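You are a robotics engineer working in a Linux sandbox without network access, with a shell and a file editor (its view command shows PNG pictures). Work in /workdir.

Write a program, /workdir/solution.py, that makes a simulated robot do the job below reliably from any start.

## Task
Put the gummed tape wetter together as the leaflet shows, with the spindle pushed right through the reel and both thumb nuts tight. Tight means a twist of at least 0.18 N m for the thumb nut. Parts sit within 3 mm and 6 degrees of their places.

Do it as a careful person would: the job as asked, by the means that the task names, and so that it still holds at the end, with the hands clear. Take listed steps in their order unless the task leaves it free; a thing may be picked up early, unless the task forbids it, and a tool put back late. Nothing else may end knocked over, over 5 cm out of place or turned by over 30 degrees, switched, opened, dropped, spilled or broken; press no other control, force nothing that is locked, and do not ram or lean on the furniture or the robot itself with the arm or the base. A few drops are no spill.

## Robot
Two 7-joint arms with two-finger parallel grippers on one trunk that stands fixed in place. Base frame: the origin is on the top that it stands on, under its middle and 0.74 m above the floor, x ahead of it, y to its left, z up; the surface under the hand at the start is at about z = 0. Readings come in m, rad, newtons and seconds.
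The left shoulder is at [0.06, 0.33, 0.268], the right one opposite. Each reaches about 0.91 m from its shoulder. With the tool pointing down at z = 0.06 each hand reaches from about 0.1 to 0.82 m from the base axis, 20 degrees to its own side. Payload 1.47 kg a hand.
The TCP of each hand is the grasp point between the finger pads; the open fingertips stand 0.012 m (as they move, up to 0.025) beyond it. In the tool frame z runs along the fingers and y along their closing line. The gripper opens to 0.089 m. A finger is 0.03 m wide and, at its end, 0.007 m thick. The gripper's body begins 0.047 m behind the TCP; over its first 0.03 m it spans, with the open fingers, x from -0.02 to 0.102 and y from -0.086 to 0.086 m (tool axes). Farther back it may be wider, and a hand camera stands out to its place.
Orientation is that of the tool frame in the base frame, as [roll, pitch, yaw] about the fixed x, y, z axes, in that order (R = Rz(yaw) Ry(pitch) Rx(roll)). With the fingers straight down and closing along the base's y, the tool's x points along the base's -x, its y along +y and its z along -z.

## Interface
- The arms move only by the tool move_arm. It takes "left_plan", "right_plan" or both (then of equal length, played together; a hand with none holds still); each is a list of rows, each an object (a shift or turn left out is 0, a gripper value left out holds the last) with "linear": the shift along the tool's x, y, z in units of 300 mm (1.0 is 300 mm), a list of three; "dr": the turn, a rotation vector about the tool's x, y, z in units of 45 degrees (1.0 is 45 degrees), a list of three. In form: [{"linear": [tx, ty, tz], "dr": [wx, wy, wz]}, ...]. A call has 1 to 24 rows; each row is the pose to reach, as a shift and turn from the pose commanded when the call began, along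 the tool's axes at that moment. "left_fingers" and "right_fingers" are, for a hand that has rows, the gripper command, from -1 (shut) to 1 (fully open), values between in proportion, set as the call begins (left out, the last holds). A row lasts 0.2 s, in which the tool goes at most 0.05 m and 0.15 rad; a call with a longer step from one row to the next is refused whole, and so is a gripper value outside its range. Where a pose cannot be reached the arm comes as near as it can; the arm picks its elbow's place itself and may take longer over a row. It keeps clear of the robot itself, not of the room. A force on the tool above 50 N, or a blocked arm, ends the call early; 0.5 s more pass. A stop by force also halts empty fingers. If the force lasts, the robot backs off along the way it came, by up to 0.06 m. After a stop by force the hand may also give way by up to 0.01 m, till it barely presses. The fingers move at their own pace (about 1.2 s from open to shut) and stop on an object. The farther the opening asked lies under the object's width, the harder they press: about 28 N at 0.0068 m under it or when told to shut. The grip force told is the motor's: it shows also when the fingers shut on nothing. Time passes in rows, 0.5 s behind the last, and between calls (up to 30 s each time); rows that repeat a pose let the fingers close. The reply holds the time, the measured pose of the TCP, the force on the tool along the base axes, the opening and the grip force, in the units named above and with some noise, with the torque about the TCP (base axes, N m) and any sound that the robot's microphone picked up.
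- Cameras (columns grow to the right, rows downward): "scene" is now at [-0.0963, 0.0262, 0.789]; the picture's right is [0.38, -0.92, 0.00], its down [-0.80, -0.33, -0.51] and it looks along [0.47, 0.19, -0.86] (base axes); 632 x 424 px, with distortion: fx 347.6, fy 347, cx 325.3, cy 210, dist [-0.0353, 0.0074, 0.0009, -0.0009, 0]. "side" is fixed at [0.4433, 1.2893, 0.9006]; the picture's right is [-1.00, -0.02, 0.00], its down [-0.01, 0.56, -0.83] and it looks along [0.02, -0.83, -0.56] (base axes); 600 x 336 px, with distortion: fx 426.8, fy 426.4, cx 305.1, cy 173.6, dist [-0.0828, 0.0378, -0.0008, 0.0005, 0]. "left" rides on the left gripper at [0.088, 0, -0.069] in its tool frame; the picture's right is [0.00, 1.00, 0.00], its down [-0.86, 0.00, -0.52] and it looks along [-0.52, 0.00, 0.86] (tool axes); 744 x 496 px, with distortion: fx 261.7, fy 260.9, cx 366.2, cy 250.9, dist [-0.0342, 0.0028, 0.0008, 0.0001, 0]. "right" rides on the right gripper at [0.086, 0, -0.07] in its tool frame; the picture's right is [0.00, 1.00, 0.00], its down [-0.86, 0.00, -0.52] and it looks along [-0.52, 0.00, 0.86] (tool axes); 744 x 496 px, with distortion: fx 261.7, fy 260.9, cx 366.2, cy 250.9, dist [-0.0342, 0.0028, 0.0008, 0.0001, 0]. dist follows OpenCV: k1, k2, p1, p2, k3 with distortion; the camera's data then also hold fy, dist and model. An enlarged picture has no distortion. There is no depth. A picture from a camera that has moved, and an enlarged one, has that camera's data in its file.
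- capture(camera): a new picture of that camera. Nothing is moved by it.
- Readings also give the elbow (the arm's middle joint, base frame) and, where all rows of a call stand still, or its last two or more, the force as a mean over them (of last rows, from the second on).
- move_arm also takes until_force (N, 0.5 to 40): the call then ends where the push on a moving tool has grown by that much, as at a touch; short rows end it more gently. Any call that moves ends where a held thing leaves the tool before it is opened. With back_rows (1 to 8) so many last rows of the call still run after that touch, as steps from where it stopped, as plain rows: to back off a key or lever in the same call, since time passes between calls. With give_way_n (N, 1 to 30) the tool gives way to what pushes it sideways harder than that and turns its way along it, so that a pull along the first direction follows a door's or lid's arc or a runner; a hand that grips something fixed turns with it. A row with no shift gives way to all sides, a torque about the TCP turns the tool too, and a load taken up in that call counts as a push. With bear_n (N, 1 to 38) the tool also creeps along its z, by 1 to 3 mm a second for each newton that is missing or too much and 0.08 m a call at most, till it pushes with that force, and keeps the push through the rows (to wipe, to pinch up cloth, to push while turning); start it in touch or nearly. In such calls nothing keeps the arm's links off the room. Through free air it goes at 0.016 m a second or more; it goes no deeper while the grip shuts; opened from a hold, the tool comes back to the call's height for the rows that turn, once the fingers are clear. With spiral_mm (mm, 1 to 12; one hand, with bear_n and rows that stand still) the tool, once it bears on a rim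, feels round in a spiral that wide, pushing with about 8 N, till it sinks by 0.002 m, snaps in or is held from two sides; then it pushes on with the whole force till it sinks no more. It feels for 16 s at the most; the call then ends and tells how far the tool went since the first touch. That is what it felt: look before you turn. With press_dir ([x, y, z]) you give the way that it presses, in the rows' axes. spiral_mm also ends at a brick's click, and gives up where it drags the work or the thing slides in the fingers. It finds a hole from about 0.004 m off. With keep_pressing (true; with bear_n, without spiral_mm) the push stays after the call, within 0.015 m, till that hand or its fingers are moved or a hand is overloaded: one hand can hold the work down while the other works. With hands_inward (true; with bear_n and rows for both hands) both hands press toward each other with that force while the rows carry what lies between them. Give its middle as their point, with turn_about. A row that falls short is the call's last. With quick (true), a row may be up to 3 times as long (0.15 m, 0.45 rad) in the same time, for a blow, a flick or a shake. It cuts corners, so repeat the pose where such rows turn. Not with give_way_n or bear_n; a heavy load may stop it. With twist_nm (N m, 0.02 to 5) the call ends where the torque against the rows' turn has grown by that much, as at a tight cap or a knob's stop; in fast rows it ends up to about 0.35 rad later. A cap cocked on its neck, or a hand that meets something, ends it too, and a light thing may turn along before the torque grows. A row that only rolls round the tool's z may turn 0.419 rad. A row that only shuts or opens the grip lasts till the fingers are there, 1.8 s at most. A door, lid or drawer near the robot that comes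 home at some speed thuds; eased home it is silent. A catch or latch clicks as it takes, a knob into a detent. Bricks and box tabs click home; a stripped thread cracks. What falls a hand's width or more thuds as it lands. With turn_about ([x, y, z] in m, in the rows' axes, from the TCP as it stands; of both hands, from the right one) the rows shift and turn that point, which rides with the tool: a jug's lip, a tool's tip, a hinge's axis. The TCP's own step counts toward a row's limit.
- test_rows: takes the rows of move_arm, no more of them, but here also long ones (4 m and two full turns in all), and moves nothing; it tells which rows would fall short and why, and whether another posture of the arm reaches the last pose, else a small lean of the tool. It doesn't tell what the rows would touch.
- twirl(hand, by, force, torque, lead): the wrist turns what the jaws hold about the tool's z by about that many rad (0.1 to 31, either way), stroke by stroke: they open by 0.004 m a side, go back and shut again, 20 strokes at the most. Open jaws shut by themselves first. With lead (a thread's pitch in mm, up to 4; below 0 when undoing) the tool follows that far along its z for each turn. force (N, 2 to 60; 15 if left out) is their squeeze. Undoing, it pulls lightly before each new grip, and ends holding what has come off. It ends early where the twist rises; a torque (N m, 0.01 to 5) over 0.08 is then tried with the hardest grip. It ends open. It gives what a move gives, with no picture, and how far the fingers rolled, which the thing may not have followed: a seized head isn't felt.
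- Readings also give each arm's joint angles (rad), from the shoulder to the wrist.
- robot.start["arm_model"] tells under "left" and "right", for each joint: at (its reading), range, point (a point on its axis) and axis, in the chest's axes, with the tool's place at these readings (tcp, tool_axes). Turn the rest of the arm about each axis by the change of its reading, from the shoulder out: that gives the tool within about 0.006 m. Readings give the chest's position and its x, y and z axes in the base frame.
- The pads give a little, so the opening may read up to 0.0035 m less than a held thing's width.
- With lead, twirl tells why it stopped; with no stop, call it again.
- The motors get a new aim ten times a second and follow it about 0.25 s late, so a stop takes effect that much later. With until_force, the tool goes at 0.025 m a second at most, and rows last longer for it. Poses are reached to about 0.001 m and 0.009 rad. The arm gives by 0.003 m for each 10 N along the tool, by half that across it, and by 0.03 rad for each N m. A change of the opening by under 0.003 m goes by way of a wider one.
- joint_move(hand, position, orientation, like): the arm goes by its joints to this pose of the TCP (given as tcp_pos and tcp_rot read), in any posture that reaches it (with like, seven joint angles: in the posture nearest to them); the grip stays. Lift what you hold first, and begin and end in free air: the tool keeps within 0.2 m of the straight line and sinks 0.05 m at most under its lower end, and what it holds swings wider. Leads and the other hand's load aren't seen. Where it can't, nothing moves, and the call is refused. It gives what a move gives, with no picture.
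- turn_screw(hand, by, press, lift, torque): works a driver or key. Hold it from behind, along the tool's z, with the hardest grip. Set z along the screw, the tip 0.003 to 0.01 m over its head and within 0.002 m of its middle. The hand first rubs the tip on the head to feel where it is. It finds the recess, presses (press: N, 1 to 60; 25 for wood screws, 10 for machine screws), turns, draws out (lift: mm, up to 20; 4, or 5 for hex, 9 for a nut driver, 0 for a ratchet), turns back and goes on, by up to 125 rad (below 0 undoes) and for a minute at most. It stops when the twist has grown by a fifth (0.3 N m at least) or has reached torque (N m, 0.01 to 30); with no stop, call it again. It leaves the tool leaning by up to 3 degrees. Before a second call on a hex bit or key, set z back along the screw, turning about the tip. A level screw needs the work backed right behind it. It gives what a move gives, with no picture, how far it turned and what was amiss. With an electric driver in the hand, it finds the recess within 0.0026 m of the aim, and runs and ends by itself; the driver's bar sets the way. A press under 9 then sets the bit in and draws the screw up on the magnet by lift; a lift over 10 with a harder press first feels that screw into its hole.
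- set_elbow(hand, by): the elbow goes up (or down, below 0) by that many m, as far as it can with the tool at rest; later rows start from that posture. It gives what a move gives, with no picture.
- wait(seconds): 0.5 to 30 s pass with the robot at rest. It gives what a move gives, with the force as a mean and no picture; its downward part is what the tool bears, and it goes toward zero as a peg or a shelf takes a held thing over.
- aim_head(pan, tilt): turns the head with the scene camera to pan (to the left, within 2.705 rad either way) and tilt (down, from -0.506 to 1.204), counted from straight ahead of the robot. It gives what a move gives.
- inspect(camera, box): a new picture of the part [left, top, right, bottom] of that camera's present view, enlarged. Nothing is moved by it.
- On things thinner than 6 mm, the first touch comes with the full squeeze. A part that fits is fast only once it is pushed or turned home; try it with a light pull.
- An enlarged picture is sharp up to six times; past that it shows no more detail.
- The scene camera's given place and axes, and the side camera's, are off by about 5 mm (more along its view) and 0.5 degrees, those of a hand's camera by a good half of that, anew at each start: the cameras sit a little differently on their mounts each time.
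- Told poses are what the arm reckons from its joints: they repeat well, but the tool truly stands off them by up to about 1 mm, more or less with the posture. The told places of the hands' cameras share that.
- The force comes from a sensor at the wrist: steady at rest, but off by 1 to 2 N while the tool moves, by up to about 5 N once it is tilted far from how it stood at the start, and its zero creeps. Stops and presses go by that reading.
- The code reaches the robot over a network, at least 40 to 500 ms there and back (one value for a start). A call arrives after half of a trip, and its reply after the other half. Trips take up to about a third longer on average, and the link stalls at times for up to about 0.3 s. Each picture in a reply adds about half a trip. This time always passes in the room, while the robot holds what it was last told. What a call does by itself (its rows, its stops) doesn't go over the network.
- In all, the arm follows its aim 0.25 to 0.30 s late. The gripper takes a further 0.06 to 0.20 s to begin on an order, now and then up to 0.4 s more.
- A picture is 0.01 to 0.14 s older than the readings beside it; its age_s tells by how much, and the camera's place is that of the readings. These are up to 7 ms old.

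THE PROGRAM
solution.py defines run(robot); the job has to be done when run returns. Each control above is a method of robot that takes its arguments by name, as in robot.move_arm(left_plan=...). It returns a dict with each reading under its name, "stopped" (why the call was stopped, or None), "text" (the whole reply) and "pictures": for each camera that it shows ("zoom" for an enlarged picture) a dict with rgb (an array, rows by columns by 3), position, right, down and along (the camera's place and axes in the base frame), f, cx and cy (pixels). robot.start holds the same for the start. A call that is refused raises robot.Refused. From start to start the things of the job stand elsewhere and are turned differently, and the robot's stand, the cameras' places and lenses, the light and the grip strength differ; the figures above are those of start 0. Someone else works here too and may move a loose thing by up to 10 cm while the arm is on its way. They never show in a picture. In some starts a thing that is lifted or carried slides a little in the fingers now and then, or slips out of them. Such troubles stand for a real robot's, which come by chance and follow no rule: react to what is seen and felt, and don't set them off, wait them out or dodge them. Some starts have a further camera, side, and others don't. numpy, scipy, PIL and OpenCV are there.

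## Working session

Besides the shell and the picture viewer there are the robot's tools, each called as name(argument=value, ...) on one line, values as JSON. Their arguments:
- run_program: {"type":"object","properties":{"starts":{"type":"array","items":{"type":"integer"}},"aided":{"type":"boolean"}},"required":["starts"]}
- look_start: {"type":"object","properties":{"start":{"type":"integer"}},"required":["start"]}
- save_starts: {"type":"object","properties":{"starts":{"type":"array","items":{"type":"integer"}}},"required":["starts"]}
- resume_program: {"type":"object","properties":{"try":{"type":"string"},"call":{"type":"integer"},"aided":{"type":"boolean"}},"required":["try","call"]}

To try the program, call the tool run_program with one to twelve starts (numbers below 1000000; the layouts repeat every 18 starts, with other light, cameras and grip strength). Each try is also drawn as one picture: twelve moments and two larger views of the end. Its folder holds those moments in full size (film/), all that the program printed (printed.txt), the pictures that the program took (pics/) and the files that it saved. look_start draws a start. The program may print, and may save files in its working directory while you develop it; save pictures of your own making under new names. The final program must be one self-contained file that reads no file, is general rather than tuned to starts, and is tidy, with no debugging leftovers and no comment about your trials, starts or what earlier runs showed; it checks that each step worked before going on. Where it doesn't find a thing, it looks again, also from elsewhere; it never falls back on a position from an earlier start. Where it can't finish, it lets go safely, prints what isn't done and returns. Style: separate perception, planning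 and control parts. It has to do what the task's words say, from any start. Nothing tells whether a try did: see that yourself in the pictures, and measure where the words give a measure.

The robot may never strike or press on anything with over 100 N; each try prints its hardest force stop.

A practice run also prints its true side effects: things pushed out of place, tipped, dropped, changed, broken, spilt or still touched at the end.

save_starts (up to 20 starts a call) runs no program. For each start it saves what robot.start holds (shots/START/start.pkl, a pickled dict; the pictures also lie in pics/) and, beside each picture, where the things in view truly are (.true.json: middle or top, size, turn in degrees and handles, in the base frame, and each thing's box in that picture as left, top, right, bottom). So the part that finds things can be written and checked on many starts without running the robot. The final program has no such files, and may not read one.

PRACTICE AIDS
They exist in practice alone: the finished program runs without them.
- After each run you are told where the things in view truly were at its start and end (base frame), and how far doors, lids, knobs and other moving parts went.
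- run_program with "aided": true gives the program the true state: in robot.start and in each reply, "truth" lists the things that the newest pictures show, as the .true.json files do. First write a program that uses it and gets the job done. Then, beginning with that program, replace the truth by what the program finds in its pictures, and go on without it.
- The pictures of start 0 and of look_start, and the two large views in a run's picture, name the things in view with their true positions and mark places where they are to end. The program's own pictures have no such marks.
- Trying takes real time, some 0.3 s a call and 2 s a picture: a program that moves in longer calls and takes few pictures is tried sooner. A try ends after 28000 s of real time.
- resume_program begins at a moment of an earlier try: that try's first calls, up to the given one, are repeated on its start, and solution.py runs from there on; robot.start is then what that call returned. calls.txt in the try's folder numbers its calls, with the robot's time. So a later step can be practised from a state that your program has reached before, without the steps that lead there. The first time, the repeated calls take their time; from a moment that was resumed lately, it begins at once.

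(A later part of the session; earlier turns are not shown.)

```bash
cd /workdir; cat src/4_plan.py
```

```text
# =============================================================================================
# Planning: the arms, the room around them, grasps and routes
# =============================================================================================

class Arm:
    """The kinematics of one arm, for many postures at a time."""

    def __init__(self, model, chest):
        self.zero = np.array(model["at"])
        self.low, self.high = np.array(model["range"]).T
        self.points = apply(chest, model["point"])
        self.axes = unit(np.array(model["axis"]) @ chest[:3, :3].T)
        self.tool = pose(model["tcp"])
        self.tool[:3, :3] = Rotation.from_matrix(np.array(model["tool_axes"]).T).as_matrix()
        self.tool = chest @ self.tool
        self.shoulder = self.points[0]

    def forward(self, postures):
        """The joints' points and axes and the tool's pose."""
        carried = np.tile(np.eye(4), (len(postures), 1, 1))
        points, axes = [], []
        for point, axis, angles in zip(self.points, self.axes, (postures - self.zero).T):
            points.append(carried[:, :3, :3] @ point + carried[:, :3, 3])
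            axes.append(carried[:, :3, :3] @ axis)
            cross = np.cross(np.eye(3), axis)
            joint = np.tile(np.eye(4), (len(postures), 1, 1))
            joint[:, :3, :3] += np.sin(angles)[:, None, None] * cross + (1 - np.cos(angles))[:, None, None] * (cross @ cross)
            joint[:, :3, 3] = point - joint[:, :3, :3] @ point
            carried = carried @ joint
        return np.stack(points, 1), np.stack(axes, 1), carried @ self.tool

    def tool_at(self, posture):
        return self.forward(np.array([posture]))[2][0]

    def solve(self, targets, seeds, locked, rounds=25):
        """Postures near the seeds that reach the targets with one joint locked, and whether they do."""
        postures = np.array(seeds, float)
        for _ in range(rounds):
            points, axes, tools = self.forward(postures)
            turn = Rotation.from_matrix(targets[:, :3, :3] @ tools[:, :3, :3].swapaxes(1, 2)).as_rotvec()
            error = np.c_[targets[:, :3, 3] - tools[:, :3, 3], 0.3 * turn]
            slopes = np.concatenate([np.cross(axes, tools[:, None, :3, 3] - points), 0.3 * axes], 2)
            slopes[:, locked] = 0
            step = (slopes @ np.linalg.solve(slopes.swapaxes(1, 2) @ slopes + 2e-4 * np.eye(6), error[..., None]))[..., 0]
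            postures += step / np.maximum(1, norm(step, axis=1) / 0.5)[:, None]
            postures[:, :6] = np.clip(postures[:, :6], self.low[:6] + 0.06, self.high[:6] - 0.06)
        return postures, norm(error, axis=1) < 0.5 * MM

    def reach(self, targets, swivel=0.0):
        """Postures for the targets with the elbow up or, given a swivel of the forearm, to one side."""
        toward = targets[:, :3, 3] - self.shoulder
        seeds = np.tile([0, 0, 0, 1.8, 0, 1.3, 0.0], (len(targets), 1))
        seeds[:, 0] = np.arctan2(toward[:, 1], toward[:, 0]) * self.axes[0, 2]
        _, axes, tools = self.forward(seeds)
        seeds[:, 6] = np.arctan2((np.cross(tools[:, :3, 0], targets[:, :3, 0]) * axes[:, 6]).sum(1),
                                 (tools[:, :3, 0] * targets[:, :3, 0]).sum(1))
        postures, reached = self.solve(targets, seeds, 2)
        if swivel:
            for share in (0.25, 0.5, 0.75, 1, 1):
                postures[:, 4] = swivel * share
                postures, reached = self.solve(targets, postures, 4, 8)
        postures[:, 6] = (postures[:, 6] + np.pi) % (2 * np.pi) - np.pi
        return postures, reached & (abs(postures[:, 6]) < self.high[6] - 0.12)

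    def strain(self, postures):
        """A cost for joints near their ends and for an arm near full stretch."""
        points = self.forward(postures)[0]
        spare = np.minimum(postures - self.low, self.high - postures)
        stretch = norm(points[:, 4] - self.shoulder, axis=1)
        return (np.maximum(0, 1 - spare / [0.4, 0.4, 0.4, 0.25, 0.4, 0.4, 0.8]) ** 2).sum(1) * 3 \
            + np.maximum(0, (stretch - 0.61) / 0.02) ** 2

    def column(self):
        """Balls (x, y, z, radius) round the part of the arm that stays where it is."""
        return np.array([(*self.shoulder[:2], z, 0.056) for z in np.arange(0, self.shoulder[2] + 0.02, 0.025)])

    def links(self, postures):
        """Balls round the links: those of the shoulder first, those of the wrist last."""
        points, axes, tools = self.forward(postures)
        shoulder, elbow, wrist = points[:, 0], points[:, 3], points[:, 4]
        flange = tools[:, :3, 3] - 0.19 * tools[:, :3, 2]
        balls = [(shoulder + side * 0.06 * axes[:, 1], 0.06) for side in (-1, 1)]
        balls += [(elbow + side * 0.05 * axes[:, 3], 0.058) for side in (-1, 1)]
        balls += [(shoulder + (points[:, 2] - shoulder) * share, 0.07) for share in (0.25, 0.5, 0.75)]
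        balls += [(elbow + (wrist - elbow) * share, 0.07) for share in (0.2, 0.4, 0.6, 0.8)]
        balls += [(wrist + side * 0.035 * axes[:, 5], 0.052) for side in (-1, 1)]
        balls += [(points[:, 6] + (flange - points[:, 6]) * share, 0.045) for share in (-0.7, 0, 1)]
        return np.stack([np.c_[centres, np.full(len(centres), radius)] for centres, radius in balls], 1)


def surface_points(shape, spacing):
    """Points spread over the faces of a shape made of boxes."""
    points = []
    for corners in shape.corners:
        low, high = corners.min(0), corners.max(0)
        block = grid(*(np.linspace(a, b, max(2, round((b - a) / spacing) + 1)) for a, b in zip(low, high)))
        points.append(block[(np.isclose(block, low) | np.isclose(block, high)).any(1)])
    return np.vstack(points)


@lru_cache(None)
def hand_points(opening_mm):
    fine = surface_points(hand_shape(opening_mm), 0.008)
    coarse = surface_points(hand_shape(opening_mm), 0.018)
    return np.vstack([fine[fine[:, 2] > -0.03], coarse[coarse[:, 2] <= -0.03], surface_points(CAMERA_BODY, 0.015)])


def ball_gaps(balls, others):
    """The least gap from each ball to any of the others."""
    return (norm(balls[..., None, :3] - others[:, :3], axis=-1) - others[:, 3]).min(-1) - balls[..., 3]


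class Room:
    """What is known of the place: the things in it, its walls and the robot's own fixed parts."""
    FAR = 0.06

    def __init__(self, arms):
        self.arms = arms
        self.things = []
        self.walls = np.zeros((0, 3))    # each as its normal's x and y, and its distance from the origin
        self.spots = np.zeros((0, 3))    # points well inside the bench top
        self.pole = np.c_[np.linspace(*POLE, 24), np.full(24, 0.022)]

    def find(self, kind):
        return [thing for thing in self.things if thing.kind is kind]

    def bodies(self, skip=()):
        return [(thing.kind.shape, thing.place) for thing in self.things if thing not in skip]

    def fixed_balls(self):
        return np.vstack([self.pole, *(arm.column() for arm in self.arms.values())])

    def point_gaps(self, points, skip=(), radius=0.0):
        """How far points (or balls) are from things and walls, up to FAR. The bench does not count."""
        flat = points.reshape(-1, 3)
        radius = np.broadcast_to(radius, points.shape[:-1]).reshape(-1)
        gaps = np.full(len(flat), self.FAR)
        for normal_x, normal_y, offset in self.walls:
            gaps = np.minimum(gaps, offset - flat[:, :2] @ (normal_x, normal_y) - radius)
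        for shape, place in [*self.bodies(skip), (POST, np.eye(4))]:
            corners = shape.hull_points()
            local = apply(inv(place), flat)
            outside = np.maximum(corners.min(0) - local, local - corners.max(0)).max(1) - radius
            near = np.flatnonzero(outside < self.FAR)
            for chunk in np.array_split(near, len(near) // 20000 + 1) if len(near) else ():
                gaps[chunk] = np.minimum(gaps[chunk], shape.distance(local[chunk]) - radius[chunk])
        return gaps.reshape(points.shape[:-1])

    def hand_gaps(self, tools, points, skip=(), balls=None):
        """The least gap round points that ride on the tool, for each of its poses."""
        moved = points @ tools[:, :3, :3].swapaxes(1, 2) + tools[:, None, :3, 3]
        gaps = self.point_gaps(moved, skip).min(1)
        balls = self.fixed_balls() if balls is None else np.vstack([self.fixed_balls(), balls])
        for ball in balls:
            near = norm(tools[:, :3, 3] - ball[:3], axis=1) < 0.3 + ball[3]
            if near.any():
                gaps[near] = np.minimum(gaps[near], norm(moved[near] - ball[:3], axis=2).min(1) - ball[3])
        return gaps

    def arm_gaps(self, hand, postures, balls=None):
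        """The least gap round the links. Of the other arm only the column counts, and the given balls."""
        links = self.arms[hand].links(postures)
        others = [self.pole, self.arms[other_hand(hand)].column()] + ([] if balls is None else [balls])
        gaps = np.minimum(self.point_gaps(links[..., :3], radius=links[..., 3]), ball_gaps(links, np.vstack(others)))
        return np.minimum(gaps[:, 2:].min(1), ball_gaps(links[:, -5:], self.arms[hand].column()).min(1) + 0.01)

    def arm_balls(self, hand, postures):
        """Balls round a whole arm with its hand, in all the given postures."""
        postures = np.atleast_2d(postures)
        spots = np.array([(0, 0, -0.02, 0.06), (0, 0, -0.07, 0.085), (0, 0, -0.13, 0.06), (0.09, 0, -0.08, 0.03)])
        tools = self.arms[hand].forward(postures)[2]
        return np.vstack([*self.arms[hand].links(postures), *(np.c_[apply(t, spots[:, :3]), spots[:, 3]] for t in tools)])


def other_hand(hand):
    return HANDS[1 - HANDS.index(hand)]


@dataclass(eq=False)
class Stance:
    """A way for an arm to stand ready at `ready` and go straight on from there to `work`."""
    hand: str
    work: np.ndarray
    ready: np.ndarray
    posture: np.ndarray          # at `ready`
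    work_posture: np.ndarray
    cost: float
    index: int                   # which of the asked poses it is for


def stances(room, hand, works, readies, opening, skip=(), least_gap=2 * MM, swivels=(0,)):
    """The stances that reach the asked poses and keep clear of everything, cheapest first."""
    arm, works, readies = room.arms[hand], np.array(works), np.array(readies)
    points = hand_points(round(opening / MM))
    found = []
    index = np.flatnonzero((points @ works[:, 2, :3].T + works[:, 2, 3]).min(0) > 1.2 * MM)
    gaps = np.full(len(works), np.nan)
    for swivel in swivels if len(index) else ():
        low, reached = arm.reach(works[index], swivel)
        high, also = arm.solve(readies[index], low, 4 if swivel else 2, 12)
        good = reached & also & (abs(high[:, 6]) < arm.high[6] - 0.12)
        if not good.any():
            continue
        low, high, chosen = low[good], high[good], index[good]
        fresh = chosen[np.isnan(gaps[chosen])]
        if len(fresh):
            halfway = works[fresh].copy()
            halfway[:, :3, 3] = (works[fresh, :3, 3] + readies[fresh, :3, 3]) / 2
            gaps[fresh] = np.min([room.hand_gaps(tools, points, skip) for tools in (works[fresh], halfway, readies[fresh])], 0)
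        arm_gaps = np.minimum(room.arm_gaps(hand, low), room.arm_gaps(hand, high))
        costs = np.maximum(arm.strain(low), arm.strain(high)) + 2 * abs(swivel) \
            + 0.04 / np.maximum(gaps[chosen], MM) + 0.08 / np.maximum(arm_gaps, MM) \
            + 10 * np.arccos(np.clip(-works[chosen, 2, 2], -1, 1))
        found += [Stance(hand, works[i], readies[i], high[k], low[k], costs[k], i)
                  for k, i in enumerate(chosen) if gaps[i] > least_gap and arm_gaps[k] > 3 * MM]
    return sorted(found, key=lambda stance: stance.cost)


HOVER, CLEAR = 0.09, 0.035       # how far off the hand stands ready to pick, and a part to go in
PICK_PLAY, PUT_PLAY = 0.014, 0.008   # how much wider than the part the fingers stand then
SWIVELS = (0, -0.7, 0.7, -1.4, 1.4)


@dataclass(eq=False)
class Goal:
    """Where a part is to be put, and the straight way out of there."""
    place: np.ndarray
    way_out: np.ndarray
    travel: float
    step: Step = None


def goal_of(step, frame):
    return Goal(step.seat(frame), frame[:3, :3] @ step.way_out, step.travel * MM, step)


def plan_picks(room, hand, thing, hold):
    works = thing.place @ thing.kind.alike() @ hold
    return stances(room, hand, works, works @ pose(-HOVER * Z), thing.kind.width + PICK_PLAY, [thing], swivels=SWIVELS)


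def plan_puts(room, hand, thing, hold, goal):
    works = goal.place @ thing.kind.alike() @ hold
    readies = pose(goal.way_out * (goal.travel + CLEAR)) @ works
    return stances(room, hand, works, readies, thing.kind.width + PUT_PLAY, [thing], MM, SWIVELS)


@dataclass(eq=False)
class Transfer:
    hold: np.ndarray
    pick: Stance
    put: Stance
    goal: Goal
    cost: float


def holds_of(thing, pitches):
    """The ways to hold a part, each with a cost: upright and deep ones first."""
    kind = thing.kind
    return [(kind.hold(pitch, short, thing.place[2, 3]), 0.1 * abs(pitch) + 3 * (short > 0))
            for pitch in pitches for short in (0, kind.shallow)]


def plan_transfer(room, thing, goal, shun=()):
    """The best way to bring a part to its goal in one grip, if there is one."""
    best = None
    pitches = (0,) if thing.kind in (REEL, NUT) and goal.step else LEANS[:5]
    for (hold, cost), hand in product(holds_of(thing, pitches), HANDS):
        cost += 8 * shun.count(hand)
        if best and best.cost < best.put.cost + cost + 3:
            continue
        puts = plan_puts(room, hand, thing, hold, goal)
        picks = plan_picks(room, hand, thing, hold) if puts else []
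        if picks and (best is None or cost + picks[0].cost + puts[0].cost < best.cost):
            best = Transfer(hold, picks[0], puts[0], goal, cost + picks[0].cost + puts[0].cost)
    return best


def free_goals(room, thing, near):
    """Places on the bench with room for a hand all round, the nearest first."""
    spots = room.spots
    gaps = np.min([room.point_gaps(spots + (0, 0, z), [thing], 0.03) for z in (0.01, 0.08)], 0)
    off_columns = np.min([norm(spots[:, :2] - arm.shoulder[:2], axis=1) for arm in room.arms.values()], 0)
    merit = 8 * gaps + 4 * np.minimum(off_columns, 0.3) + 4 * np.minimum(norm(spots, axis=1), 0.22) \
        - norm(spots[:, :2] - near[:2], axis=1)
    merit[gaps < 0.015] = -np.inf
    while merit.max() > -np.inf:
        spot = spots[merit.argmax()]
        merit[norm(spots - spot, axis=1) < 0.06] = -np.inf
        for turn in (0,) if thing.kind is NUT else (0, 90, -90, 180)[:4 // len(thing.kind.flips)]:
            yield Goal(pose(spot + Z * thing.kind.rest, Z * (yaw_of(thing.place) + turn * DEG)), Z, 0.02)


def plan_relay(room, thing, goal):
    """A transfer to a free place on the bench from where the part can go on to its goal."""
    picks = [(cost + found[0].cost, hold, found[0]) for (hold, cost), hand in product(holds_of(thing, LEANS), HANDS)
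             for found in [plan_picks(room, hand, thing, hold)] if found]
    picks = sorted(picks, key=lambda pick: pick[0])
    best, lying = None, thing.place
    for stop in islice(free_goals(room, thing, lying[:3, 3]), 24 if picks else 0):
        thing.place = stop.place
        onward = plan_transfer(room, thing, goal)
        thing.place = lying
        for cost, hold, pick in picks[:6] if onward else ():
            puts = plan_puts(room, pick.hand, thing, hold, stop)
            if puts and (best is None or cost + puts[0].cost + onward.cost < best.cost):
                best = Transfer(hold, pick, puts[0], stop, cost + puts[0].cost + onward.cost)
        if best and best.put.cost < 10 + best.pick.cost / 2 and onward and onward.pick.cost < 6:
            break
    return best


def route_gap(room, hand, waypoints, points, skip, balls):
    """How much room there is along a route in joint space, beyond what its two ends have."""
    arm = room.arms[hand]
    path = np.vstack([np.linspace(a, b, int(abs(b - a).max() / 0.05) + 2) for a, b in zip(waypoints, waypoints[1:])])
    tools = arm.forward(path)[2]
    gaps = np.min([room.hand_gaps(tools, points, skip, balls), room.arm_gaps(hand, path, balls),
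                   (points @ tools[:, 2, :3].T + tools[:, 2, 3]).min(0)], 0)
    travelled = np.r_[0, np.cumsum(abs(np.diff(path, axis=0)).max(1))]
    wanted = np.minimum(gaps[0] + 0.04 * travelled, gaps[-1] + 0.04 * (travelled[-1] - travelled)) - 3 * MM
    return (gaps - np.minimum(wanted, 0.025)).min()


def plan_route(room, hand, start, goal, points, skip, balls):
    """Waypoints in joint space from one posture to another, as low and direct as is clear."""
    arm = room.arms[hand]
    ends = np.array([start, goal])
    tools = arm.forward(ends)[2]
    routes = [[start, goal]]
    for height, inward in ((0.14, 0), (0.19, 0), (0.24, 0), (0.3, 0), (0.3, 0.5), (0.37, 0.5), (0.37, 1), (0.46, 1)):
        raised = tools.copy()
        raised[:, 2, 3] = np.maximum(raised[:, 2, 3], height)
        outward = raised[:, :2, 3] - arm.shoulder[:2]
        raised[:, :2, 3] += inward * (0.27 * unit(outward) - outward)
        vias = arm.solve(raised, ends, 2)[0]
        vias[:, 6] = np.clip(vias[:, 6], arm.low[6] + 0.1, arm.high[6] - 0.1)
        first, second = ([via] if abs(via - end).max() > 0.03 else [] for via, end in zip(vias, ends))
        routes += [[start, *first, *second, goal]] if first or second else []
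    best, best_gap = None, -0.018
    for route in routes:
        gap = route_gap(room, hand, route, points, skip, balls)
        if gap > 0:
            return route[1:]
        if gap > best_gap:
            best, best_gap = route[1:], gap
    if best is None:
        raise Setback(f"no clear route for the {hand} arm")
    return best


def plan_parking(room, hand, avoid):
    """Postures in which the arm is out of the way of the given balls, best first."""
    arm = room.arms[hand]
    outward = np.sign(arm.shoulder[1])
    spots = grid(outward * np.arange(-40, 130, 20) * DEG, (0.24, 0.34), (0.3, 0.42))
    tools = np.array([pose((*arm.shoulder[:2], 0), Z * bearing) @ pose((reach, 0, height), Z * outward * np.pi / 2) @ DOWN
                      for bearing, reach, height in spots])
    postures, reached = arm.reach(tools)
    gaps = np.minimum(room.hand_gaps(tools, hand_points(89), balls=avoid), room.arm_gaps(hand, postures, avoid))
    merit = np.where(reached, gaps, -1) - 0.004 * abs(outward * spots[:, 0] - 1.0)
    return [postures[i] for i in np.argsort(-merit)[:4] if reached[i] and gaps[i] > 0]


def plan_calibration(room, hand, frame):
    """Three stances from which the hand's camera sees the frame from different sides."""
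    spots = grid((-0.08, 0, 0.08), np.arange(0, 360, 30), (0.16, 0.21))
    tools = np.array([frame @ pose((x, 0, z), Z * turn * DEG) @ DOWN for x, turn, z in spots])
    found = stances(room, hand, tools, tools, 0.089, least_gap=0.02)
    chosen = []
    for _ in range(3):
        def cost(stance):
            turns = [angle_between(stance.work[:3, 0], other.work[:3, 0]) for other in chosen]
            return stance.cost + 10 * abs(spots[stance.index, 0]) - 6 * min([*turns, 1.6])
        chosen += sorted(found, key=cost)[:1]
    return sorted(chosen, key=lambda stance: stance.posture[6])


def squared_hold(found, planned, kind):
    """The hold once the shut fingers have centred the part and squared it up with their pads."""
    part = inv(found)
    turns = part @ kind.alike()
    nominal = inv(planned)
    part = turns[np.einsum("nij,ij->n", turns[:, :3, :3], nominal[:3, :3]).argmax()]
    result = pose(turn=Y * rotvec(part @ planned)[1]) @ nominal
    result[:3, 3] = part[0, 3], nominal[1, 3], part[2, 3]
    return inv(result)
```

```bash
cd /workdir; cat src/5_body.py src/6_job.py dev/x_dev.py
```

```text
# =============================================================================================
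# Control: the robot's controls, in terms of poses
# =============================================================================================

class Body:
    """The arms, the hands and the cameras."""
    FULL_OPENING = 0.0888

    def __init__(self, robot):
        self.robot = robot
        self.readings = robot.start
        chest = pose(robot.start["chest position"])
        chest[:3, :3] = np.transpose(robot.start["chest axes"])
        self.arms = {hand: Arm(robot.start["arm_model"][hand], chest) for hand in HANDS}
        self.aims = {hand: self.tool(hand) for hand in HANDS}
        self.mounts = {hand: np.eye(4) for hand in HANDS}

    def call(self, control, **arguments):
        """Runs a control and returns why it was stopped, if it was."""
        try:
            self.readings = getattr(self.robot, control)(**arguments)
        except self.robot.Refused as refusal:
            raise Setback(f"{control} was refused: {refusal}") from refusal
        return self.readings["stopped"]

    def tool(self, hand):
        turn = Rotation.from_euler("xyz", self.readings[f"{hand}_tcp_rot"])
        return pose(self.readings[f"{hand}_tcp_pos"], turn.as_rotvec())

    def posture(self, hand):
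        return np.array(self.readings[f"{hand}_joint angles"])

    def opening(self, hand):
        return self.readings[f"{hand}_grip_width"]

    def force(self, hand):
        return np.array(self.readings[f"{hand}_ft_force"])

    def swing(self, hand, posture, tool=None):
        """Moves by the joints to a posture."""
        tool = self.arms[hand].tool_at(posture) if tool is None else tool
        stopped = self.call("joint_move", hand=hand, position=tool[:3, 3].tolist(), like=posture.tolist(),
                            orientation=Rotation.from_rotvec(rotvec(tool)).as_euler("xyz").tolist())
        self.aims[hand] = self.tool(hand) if stopped else tool
        return stopped

    def glide(self, hand, *legs, **options):
        """Moves in straight lines; each leg is a pose and the length of the rows that lead to it."""
        if apart(self.aims[hand], self.tool(hand)) > 6 * MM:
            self.aims[hand] = self.tool(hand)
        path = [self.aims[hand]]
        for goal, stride in legs:
            shift, turn = goal[:3, 3] - path[-1][:3, 3], rotvec(inv(path[-1]) @ goal)
            count = int(max(norm(shift) / stride, norm(turn) / 0.1)) + 1
            path += [shifted(path[-1], shift * share) @ pose(turn=turn * share)
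                     for share in np.arange(1, count + 1) / count]
        for first in range(1, len(path), 24):
            chunk = path[first:first + 24]
            rows = [{"linear": (row[:3, 3] / 0.3).tolist(), "dr": (rotvec(row) / (45 * DEG)).tolist()}
                    for row in inv(self.aims[hand]) @ chunk]
            stopped = self.call("move_arm", **{f"{hand}_plan": rows}, **options)
            self.aims[hand] = self.tool(hand) if stopped else chunk[-1]
            if stopped:
                return stopped
        return None

    def settle(self, hand, goal, across):
        """Goes to a pose nearby, and makes up for what the joints lag square to the given direction."""
        aim = goal
        for _ in range(3):
            stopped = self.glide(hand, (aim, 0.02))
            miss = goal[:3, 3] - self.tool(hand)[:3, 3]
            miss -= across * (miss @ across)
            if stopped or not 0.45 * MM < norm(miss) < 4 * MM:
                break
            aim = shifted(aim, 0.7 * miss)
        return stopped

    def fingers(self, hand, opening):
        order = float(np.clip(2 * opening / self.FULL_OPENING - 1, -1, 1))
        return self.call("move_arm", **{f"{hand}_plan": [{}], f"{hand}_fingers": order})

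    def picture(self, hand):
        data = self.robot.capture(camera=hand)["pictures"][hand]
        return Picture(data, self.mounts[hand], self.tool(hand), self.opening(hand))

    def close_up(self, hand, wide, points):
        """An enlarged picture round some points, found in a wide picture from the same place."""
        pixels = np.clip(wide.project(points)[0], 0, wide.size)
        half = np.clip(max(np.ptp(pixels, axis=0) / wide.size) * 0.62, 1 / 11, 0.5) * wide.size
        middle = np.clip((pixels.min(0) + pixels.max(0)) / 2, half, wide.size - half)
        box = np.r_[middle - half, middle + half].astype(int).tolist()
        data = self.robot.inspect(camera=hand, box=box)["pictures"]["zoom"]
        return Picture(data, self.mounts[hand], self.tool(hand), self.opening(hand))

    def head_picture(self, pan, tilt):
        self.call("aim_head", pan=pan, tilt=tilt)
        return Picture(self.robot.capture(camera="scene")["pictures"]["scene"])


# =============================================================================================
# Control: the job
# =============================================================================================

class Job:
    def __init__(self, robot):
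        self.body = Body(robot)
        self.room = Room(self.body.arms)
        self.held = {hand: None for hand in HANDS}
        self.holds = {}
        self.calibrated = set()

    @property
    def frame(self):
        return self.room.find(FRAME)[0]

    # ---- Moving about -------------------------------------------------------------------------

    def check(self, stopped):
        if stopped:
            raise Setback(stopped)

    def travel(self, hand, posture, tool=None):
        """Takes an arm, with what it holds, to a posture."""
        body, thing, other = self.body, self.held[hand], other_hand(hand)
        points = hand_points(round(body.opening(hand) / MM))
        if thing:
            points = np.vstack([points, apply(inv(self.holds[hand]), thing.kind.shape.hull_points())])
        route = plan_route(self.room, hand, body.posture(hand), posture, points, [thing],
                           self.room.arm_balls(other, body.posture(other)))
        for waypoint in route[:-1]:
            self.check(body.swing(hand, waypoint))
        self.check(body.swing(hand, posture, tool))

    def make_way(self, hand, postures):
        """Parks the other arm if it is near the way of this one through the postures."""
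        other = other_hand(hand)
        postures = [self.body.posture(hand), *postures]
        path = np.vstack([np.linspace(a, b, 6) for a, b in zip(postures, postures[1:])])
        avoid = self.room.arm_balls(hand, path)
        gap = ball_gaps(self.room.arm_balls(other, self.body.posture(other)), avoid).min()
        if gap > 0.05:
            return
        for posture in plan_parking(self.room, other, avoid):
            with suppress(Setback):
                return self.travel(other, posture)

    def stand(self, stance):
        self.make_way(stance.hand, [stance.posture, stance.work_posture])
        self.travel(stance.hand, stance.posture, stance.ready)

    # ---- Looking ------------------------------------------------------------------------------

    def others(self, thing):
        return [(t.kind.shape, t.place) for t in self.room.things if t is not thing and apart(t.place, thing.place) < 0.3]

    def move_frame(self, place):
        change = place @ inv(self.frame.place)
        for thing in self.room.things:
            if thing.step or thing.kind is FRAME:
                thing.place = change @ thing.place

    def calibrate(self, hand):
        """Finds how the hand's camera sits on its mount, from views of the frame from several sides."""
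        frame, pictures = self.frame, []
        for stance in plan_calibration(self.room, hand, frame.place):
            self.stand(stance)
            pictures.append(self.body.picture(hand))
        fit = fit_edges(FRAME.shape, frame.place, pictures, (0.01, 0.01, 0.0005, 0.002, 0.002, 0.03), WIDE_SPANS,
                        self.others(frame), mount_slack=(0.004, 0.004, 0.008, 0.006, 0.006, 0.006))
        if fit.support < 0.5:
            raise Setback("the frame is not where it was")
        self.body.mounts[hand] = self.body.mounts[hand] @ fit.mount
        self.calibrated.add(hand)
        self.move_frame(fit.place)

    def sight(self, hand, thing, spans=None):
        """Takes a close look at a thing that lies somewhere, and notes where exactly."""
        wide = self.body.picture(hand)
        near = self.body.close_up(hand, wide, apply(thing.place, thing.kind.shape.hull_points()))
        fit = fit_lying(thing, [near], self.others(thing), spans or WIDE_SPANS)
        if fit.support < 0.4:
            raise Setback(f"the {thing.kind.name} is not where it was")
        thing.place = fit.place

    def sight_fitting(self, hand, goal, spans):
        """Looks at the held part and at the frame, and notes where exactly they are."""
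        body, thing = self.body, self.held[hand]
        thing.place = body.tool(hand) @ inv(self.holds[hand])
        wide = body.picture(hand)
        corners = thing.kind.shape.hull_points()
        near = body.close_up(hand, wide, np.vstack([apply(thing.place, corners), apply(goal.place, corners)]))
        fit = fit_edges(thing.kind.shape, thing.place, [near], (0.002, 0.0004, 0.002, 0.01, 0.04, 0.01), FINE_SPANS,
                        axes=body.tool(hand))
        thing.place = fit.place
        self.holds[hand] = inv(fit.place) @ body.tool(hand)
        fit = fit_edges(FRAME.shape, self.frame.place, [wide, near], (0.005, 0.005, 0.001, 0.003, 0.003, 0.02), spans,
                        self.others(self.frame))
        self.move_frame(fit.place)

    # ---- Handling -----------------------------------------------------------------------------

    def pick(self, thing, transfer):
        body, stance, kind = self.body, transfer.pick, thing.kind
        hand = stance.hand
        grip = inv(thing.place) @ stance.work
        body.fingers(hand, kind.width + PICK_PLAY)
        self.stand(stance)
        self.sight(hand, thing)
        self.check(body.settle(hand, thing.place @ grip @ pose(-0.035 * Z), stance.work[:3, 2]))
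        self.sight(hand, thing, FINE_SPANS)
        work = thing.place @ grip
        self.check(body.glide(hand, (work @ pose(-0.025 * Z), 0.005), (work, 0.004), until_force=8))
        body.fingers(hand, 0)
        if abs(body.opening(hand) - kind.width + 1.5 * MM) > 3.5 * MM:
            raise Setback(f"the fingers did not close on the {kind.name}")
        self.held[hand], thing.step = thing, None
        self.holds[hand] = squared_hold(inv(thing.place) @ body.tool(hand), transfer.hold, kind)
        lifted = shifted(body.tool(hand), 0.012 * Z)
        self.check(body.glide(hand, (lifted, 0.006), (shifted(lifted, -0.08 * work[:3, 2]), 0.025)))

    def put(self, hand, goal):
        body, thing = self.body, self.held[hand]
        kind = thing.kind
        stance = plan_puts(self.room, hand, thing, self.holds[hand], goal)[0]
        self.stand(stance)
        turn = kind.alike()[stance.index]
        for back, spans in ((goal.travel + CLEAR, WIDE_SPANS), (goal.travel + 0.007, FINE_SPANS)):
            if goal.step:
                self.sight_fitting(hand, goal, spans)
                goal = goal_of(goal.step, self.frame.place)
            work = goal.place @ turn @ self.holds[hand]
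            entry = shifted(work, goal.way_out * (goal.travel + 0.007))
            self.check(body.settle(hand, entry, goal.way_out))
        work = shifted(body.aims[hand], -goal.way_out * ((body.aims[hand] - work)[:3, 3] @ goal.way_out))
        def at(depth):
            return shifted(work, goal.way_out * depth)
        stopped = body.glide(hand, (at(goal.travel - 0.005), 0.002), (at(min(0.005, goal.travel - 0.005)), 0.005), (at(-0.004), 0.0015),
                             until_force=6)
        short = (body.tool(hand) - work)[:3, 3] @ goal.way_out
        print("   short", round(short / MM, 1), stopped, body.force(hand))
        if kind is NUT and goal.step:
            for _ in range(4):
                body.call("twirl", hand=hand, by=31, force=15, torque=0.3, lead=1.0)
                print(body.readings["text"])
                body.aims[hand] = body.tool(hand)
                if body.readings["stopped"]:
                    break
        body.fingers(hand, kind.width + PUT_PLAY)
        self.held[hand], thing.place, thing.step = None, goal.place @ turn, goal.step
        self.check(body.glide(hand, (at(short + 0.01), 0.005), (at(goal.travel + CLEAR), 0.03)))
        self.sight(hand, thing, FINE_SPANS)
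        print("   seat error", (inv(goal.place) @ thing.place)[:3, 3] / MM)

    def run(self):
        self.survey()
        for step in STEPS:
            while not any(thing.step is step for thing in self.room.things):
                goal = goal_of(step, self.frame.place)
                thing = [thing for thing in self.room.find(step.kind) if not thing.step][0]
                transfer = plan_transfer(self.room, thing, goal) or plan_relay(self.room, thing, goal)
                hand = transfer.pick.hand
                print("==", step.kind.name, hand, round(transfer.cost, 1))
                if hand not in self.calibrated:
                    self.calibrate(hand)
                self.make_way(hand, [transfer.pick.posture, transfer.pick.work_posture, transfer.put.posture, transfer.put.work_posture])
                self.pick(thing, transfer)
                self.put(hand, transfer.goal)


def run(robot):
    Job(robot).run()


# ============================== DEV HOOKS ==============================
import time as _time, traceback as _tb
np.set_printoptions(precision=3, suppress=True, linewidth=170)
_NAMES={'tape wetter frame':FRAME,'leaflet':LEAFLET,'gummed tape reel':REEL,'reel spindle':SPINDLE,'water trough':TROUGH,'wetting roller':WETTING,'pressure roller':PRESSURE,'guide roller':GUIDE,'tear bar':BAR,'thumb nut':NUT,'reel holder':HOLDER,'roller rack':RACK,'taped trimmings bundle':BUNDLE}
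_KN={id(k.shape):k.name for k in _NAMES.values()}
_S={'n':0,'truth':{}, 'fit':0}
class _Spy:
    def __init__(s,r): s._r=r; s.start=r.start; s.Refused=r.Refused; s._note(r.start)
    def _note(s,r):
        t=r.get('truth')
        if t:
            t=t['things'] if isinstance(t,dict) else t
            _S['last']=t
            for x in t: _S['truth'][(x['name'],tuple(round(c/0.02) for c in x['centre']))]=x
    def __getattr__(s,name):
        def f(**k):
            _S['n']+=1
            try: r=getattr(s._r,name)(**k)
            except s.Refused as e:
                print(f"  [{_S['n']}] {name} REFUSED {e}"); raise
            s._note(r)
            if name in('move_arm','joint_move','twirl','wait') and (VERBOSE or r['stopped']):
                h=k.get('hand') or ('left' if 'left_plan' in k else 'right')
                extra=[l for l in r['text'].split('\n') if not l.startswith(('left_','right_','time','chest','head'))]
                print(f"  [{_S['n']}] t={r['time']} {name} {h} n={len(k.get(h+'_plan',[]))} p={r[h+'_tcp_pos']} w={r[h+'_grip_width']} F={r[h+'_ft_force']} {extra or ''}")
            return r
        return f
def _draw(pic,items,others=(),gamma=.75):
    im=(255*(pic.rgb[:,:,::-1]/255.)**gamma).astype(np.uint8).copy()
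    for (shape,place),col in zip(items,[(255,0,255),(0,255,0)]):
        P,_=visible_edges(shape,place,pic,others,max(.4e-3,5*norm(place[:3,3]-pic.eye)/pic.focal[0]))
        for u in pic.project(apply(place,P))[0] if len(P) else (): cv2.circle(im,(int(u[0]*16),int(u[1]*16)),14,col,-1,cv2.LINE_AA,4)
    return im
_fit_edges=fit_edges
def fit_edges(shape,guess,pictures,slack,spans,others=(),**k):
    f=_fit_edges(shape,guess,pictures,slack,spans,others,**k)
    if _S.get('quiet'): return f
    _S['fit']+=1; name=_KN.get(id(shape),'?'); d=inv(guess)@f.place
    print(f"  fit{_S['fit']} {name} sup {f.support:.2f} len {f.length:.3f} at {f.place[:3,3].round(4)} d {(d[:3,3]/MM).round(1)} {(rotvec(d)/DEG).round(1)}"+(f" mount {(f.mount[:3,3]/MM).round(1)} {(rotvec(f.mount)/DEG).round(2)}" if 'mount_slack' in k else ''))
    if pictures and SAVE:
        im=_draw(pictures[-1],[(shape,guess),(shape,f.place)],others)
        cv2.putText(im,f"{name} {f.support:.2f}",(200,16),0,.6,(0,255,255),2)
        cv2.imwrite(f"fit{_S['fit']:03d}.jpg",im)
    return f
def _truth_place(t):
    k=_NAMES.get(t['name']); c=list(t['centre'])
    if k is None or k.width==0: c[2]=0
    p=pose(c,Z*t['yaw']*DEG)
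    if k is SPINDLE and c[2]>0.014: p=p@turned(X,t['tilt']*DEG)
    return p
def _aided_survey(s):
    s.body.head_picture(0.0,1.0)
    room=s.room
    for t in _S['truth'].values():
        if t['name'] in _NAMES: room.things.append(Thing(_NAMES[t['name']],_truth_place(t)))
    L=room.find(LEAFLET)[0].place; room.walls=np.array([[*L[:2,1],L[:2,1]@L[:2,3]+.12]])
    g=grid(np.arange(0,.8,.02),np.arange(-.6,.6,.02),[0]); l=apply(inv(L),g)
    room.spots=g[(l[:,1]<0)&(l[:,1]>-.5)&(abs(l[:,0])<.45)]
    print([t.kind.name for t in room.things])
if not hasattr(Job,'survey'): Job.survey=_aided_survey
_run=run
def run(robot):
    _S.update(n=0,truth={},fit=0)
    t=_time.process_time()
    try: _run(_Spy(robot))
    except Exception: print(_tb.format_exc())
    print('calls',_S['n'],'cpu',round(_time.process_time()-t))
```

```bash
cd /workdir; cat dev/lib.py dev/truth.py dev/t2.py dev/t6.py dev/t7.py dev/x_head.py dev/mont.py; ls shots runs; ls runs/011_start0 runs/011_start0/pics shots/0 shots/0/pics
```

```text
"""dev: load the sources as one module namespace, plus drawing helpers"""
import glob,json,os,sys,pickle,time
_here=os.path.dirname(os.path.abspath(__file__))
exec(compile(''.join(open(f).read() for f in sorted(glob.glob(_here+'/../src/*.py'))),'all_src','exec'))
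def rawpic(path):
    path=path[:-4] if path.endswith('.png') else path
    c=json.load(open(path+'.json')); c['rgb']=cv2.imread(path+'.png')[:,:,::-1].copy(); return c
def draw(pic,items,others=(),gamma=.75):
    im=(255*(pic.rgb[:,:,::-1]/255.)**gamma).astype(np.uint8).copy()
    for (shape,place),col in zip(items,[(0,255,0),(255,0,255),(0,255,255),(255,255,0)]*9):
        P,_=visible_edges(shape,place,pic,others,max(.7e-3,4*norm(place[:3,3]-pic.eye)/pic.focal[0]))
        for u in pic.project(apply(place,P))[0]: cv2.circle(im,(int(u[0]*16),int(u[1]*16)),14,col,-1,cv2.LINE_AA,4)
    return im
def sheet(ims,path,cols=3,w=620):
    h=int(w*2/3); ims=[cv2.resize(i,(w,h),interpolation=cv2.INTER_AREA) for i in ims]
    cols=min(cols,len(ims))
    while len(ims)%cols: ims.append(ims[0]*0)
    cv2.imwrite(path,np.vstack([np.hstack(ims[i:i+cols]) for i in range(0,len(ims),cols)]))
from lib import *
np.set_printoptions(precision=3,suppress=True,linewidth=170)
NAMES={'tape wetter frame':FRAME,'leaflet':LEAFLET,'gummed tape reel':REEL,'reel spindle':SPINDLE,'water trough':TROUGH,'wetting roller':WETTING,'pressure roller':PRESSURE,'guide roller':GUIDE,'tear bar':BAR,'thumb nut':NUT,'reel holder':HOLDER,'roller rack':RACK,'taped trimmings bundle':BUNDLE}
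def layout(i):
    th={}
    for f in sorted(glob.glob(f'/workdir/shots/{i}/pics/*.true.json')):
        for t in json.load(open(f))['things']: th[(t['name'],tuple(t['centre']))]=t
    return list(th.values())
def truth_place(t):
    k=NAMES.get(t['name']); c=list(t['centre'])
    if k is None or k.width==0: c[2]=0
    p=pose(c,Z*t['yaw']*DEG)
    if k is SPINDLE and c[2]>0.014: p=p@turned(X,t['tilt']*DEG)
    return p
def start_of(i): return pickle.load(open(f'/workdir/shots/{i}/start.pkl','rb'))
def room_of(i):
    s=start_of(i); room=Room({h:Arm(s['arm_model'][h],pose(s['chest position'])) for h in HANDS})
    for t in layout(i):
        if t['name'] in NAMES: room.things.append(Thing(NAMES[t['name']],truth_place(t)))
    L=room.find(LEAFLET)[0].place; room.walls=np.array([[*L[:2,1],L[:2,1]@L[:2,3]+.12]])
    if not room.find(HOLDER): room.things.append(Thing(HOLDER,room.find(REEL)[0].place@pose((.025,0,-.068))))
    g=grid(np.arange(0,.8,.02),np.arange(-.6,.6,.02),[0]); l=apply(inv(L),g)
    room.spots=g[(l[:,1]<0)&(l[:,1]>-.5)&(abs(l[:,0])<.45)]
    return room
from truth import *
for i in map(int,sys.argv[1:]):
    room=room_of(i); F=room.find(FRAME)[0].place; t0=time.time(); out=f'-- {i}\n'
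    for step in STEPS:
        th=[t for t in room.find(step.kind) if t.step is None][0]; goal=goal_of(step,F)
        t=plan_transfer(room,th,goal)
        def d(t): return f'{t.pick.hand} pick {t.pick.cost:.1f} lean {np.arccos(-t.pick.work[2,2])/DEG:.0f} sw {t.pick.posture[4]:.1f} put {t.put.cost:.1f} lean {np.arccos(min(1,-t.put.work[2,2]))/DEG:.0f} total {t.cost:.1f}' if t else None
        if not t or t.cost>24: out+=f'{step.kind.name:16} {th.place[:2,3]} {d(t)}\n'
        if not t:
            r=plan_relay(room,th,goal); out+=f'     relay {d(r)} {r and r.goal.place[:2,3]}\n'
        th.step=step; th.place=goal.place
    print(out+f'{time.time()-t0:.0f} s',flush=True)
from truth import *
ims=[]
for i in (0,3,5,6,7,8,13,15):
    room=room_of(i); s=start_of(i)
    pics=[Picture(rawpic(f)) for f in sorted(glob.glob(f'/workdir/runs/011_start{i}/pics/*scene.png'))[1:]]
    for p in pics: p.balls=np.vstack([room.fixed_balls()]+[room.arm_balls(h,np.array(s[h+'_joint angles'])) for h in HANDS])
    t=time.time(); B,half=find_bench(pics); L=room.find(LEAFLET)[0].place
    print(i,B[:2,3],round(yaw_of(B)/DEG),half*2,'leaflet',round(yaw_of(L)/DEG),apply(inv(B),L[:3,3])[:2]-half,'right base',apply(inv(B),[.06,-.33,0])[:2]-half,round(time.time()-t,1))
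    ax=np.arange(-.7,1.3,.004); g=grid(ax[::-1],ax[::-1]-.3,[0]); acc=np.zeros((len(g),3)); wt=np.zeros(len(g))+1e-6
    for p in pics:
        u=p.project(g)[0]; w=sample(open_pixels(p,[]),u)*p.inside(u); acc+=w[:,None]*sample(p.rgb,u); wt+=w
    im=(255*((acc/wt[:,None])/255)**.7).reshape(len(ax),-1,3)[:,:,::-1].astype(np.uint8).copy()
    c=apply(B,np.c_[np.array([(1,1),(1,-1),(-1,-1),(-1,1)])*half,np.zeros(4)])
    cv2.polylines(im,[np.c_[(1.0-c[:,1])/.004,(1.3-c[:,0])/.004].astype(np.int32)],True,(0,255,0)); ims.append(im)
cv2.imwrite('../tmp/m.png',np.vstack([np.hstack(ims[:4]),np.hstack(ims[4:])]))
from truth import *
ims=[]
for i in (15,7,8):
    room=room_of(i); s=start_of(i)
    pics=[Picture(rawpic(f)) for f in sorted(glob.glob(f'/workdir/runs/011_start{i}/pics/*scene.png'))[1:]]
    for p in pics: p.balls=np.vstack([room.fixed_balls()]+[room.arm_balls(h,np.array(s[h+'_joint angles'])) for h in HANDS])
    B,half=find_bench(pics)
    g=apply(B,grid(np.arange(.8,-1.3,-.004),np.arange(-1.2,1.3,.004),[-.74])[:,[1,0,2]]); acc=np.zeros((len(g),3)); wt=np.zeros(len(g))+1e-6
    for p in pics:
        u=p.project(g)[0]; w=p.inside(u)*1.; acc+=w[:,None]*sample(p.rgb,u); wt+=w
    im=(255*((acc/wt[:,None])/255)**.6).reshape(525,-1,3)[:,:,::-1].astype(np.uint8).copy()
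    for e in (0,.1,.2):
        c=np.array([(1,1),(1,-1),(-1,-1),(-1,1)])*(half+e)
        cv2.polylines(im,[np.c_[(c[:,0]+1.2)/.004,(.8-c[:,1])/.004].astype(np.int32)],True,(0,255,0))
    ims.append(im)
row=[]
for i,f in ((15,'000_scene'),(0,'000_side'),(8,'000_scene')):
    room=room_of(i); s=start_of(i); p=Picture(rawpic(f'/workdir/shots/{i}/pics/{f}')); im=p.rgb[:,:,::-1].copy()
    for b in np.vstack([room.fixed_balls()]+[room.arm_balls(h,np.array(s[h+'_joint angles'])) for h in HANDS]):
        d=unit(b[:3]-p.eye); a=unit(np.cross(d,Z)); c=np.cross(d,a); t=np.linspace(0,6.283,30)
        u=p.project(b[:3]+b[3]*(np.outer(np.cos(t),a)+np.outer(np.sin(t),c)))[0]
        if (u!=-1).all(): cv2.polylines(im,[u.astype(np.int32)],True,(0,160,0))
    row.append(cv2.resize(im,(625,420)))
cv2.imwrite('../tmp/m.png',np.vstack([np.hstack(ims),np.hstack(row)]))
def run(robot):
    b=Body(robot)
    for pan in (-1.5,-0.5,0.5,1.5): b.head_picture(pan,1.1)
import sys,cv2,numpy as np
# mont.py out cols [-r] [-s scale] files
a=sys.argv[1:]; out=a.pop(0); cols=int(a.pop(0)); rot=False; sc=1; gam=1
while a[0].startswith('-'):
    o=a.pop(0)
    if o=='-r': rot=True
    if o=='-s': sc=float(a.pop(0))
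    if o=='-g': gam=float(a.pop(0))
ims=[cv2.imread(f) for f in a]
if rot: ims=[cv2.rotate(i,cv2.ROTATE_180) for i in ims]
H,W=ims[0].shape[:2]; H=int(H*sc); W=int(W*sc)
ims=[cv2.resize(i,(W,H),interpolation=cv2.INTER_AREA if sc<1 else cv2.INTER_CUBIC) for i in ims]
if gam!=1: ims=[(255*(i/255.)**gam).astype(np.uint8) for i in ims]
for i,f in zip(ims,a): cv2.putText(i,f.split('/')[-1][:-4],(4,14),0,0.45,(0,255,255),1)
while len(ims)%cols: ims.append(np.zeros_like(ims[0]))
cv2.imwrite(out,np.vstack([np.hstack(ims[i:i+cols]) for i in range(0,len(ims),cols)]))
runs:
002_start17
003_start17
004_start17
005_start17
006_start17
007_start17
008_start17
009_start17
010_start17
011_start0
011_start13
011_start15
011_start3
011_start5
011_start6
011_start7
011_start8

shots:
0
1
10
11
12
13
14
15
16
17
2
3
4
5
6
7
8
9
runs/011_start0:
calls.txt
film
film.png
pics
printed.txt
solution.py

runs/011_start0/pics:
000_left.json
000_left.png
000_right.json
000_right.png
000_scene.json
000_scene.png
000_side.json
000_side.png
002_scene.json
002_scene.png
004_scene.json
004_scene.png
006_scene.json
006_scene.png
008_scene.json
008_scene.png

shots/0:
pics
start.pkl

shots/0/pics:
000_left.json
000_left.png
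000_left.true.json
000_right.json
000_right.png
000_right.true.json
000_scene.json
000_scene.png
000_scene.true.json
000_side.json
000_side.png
000_side.true.json
```

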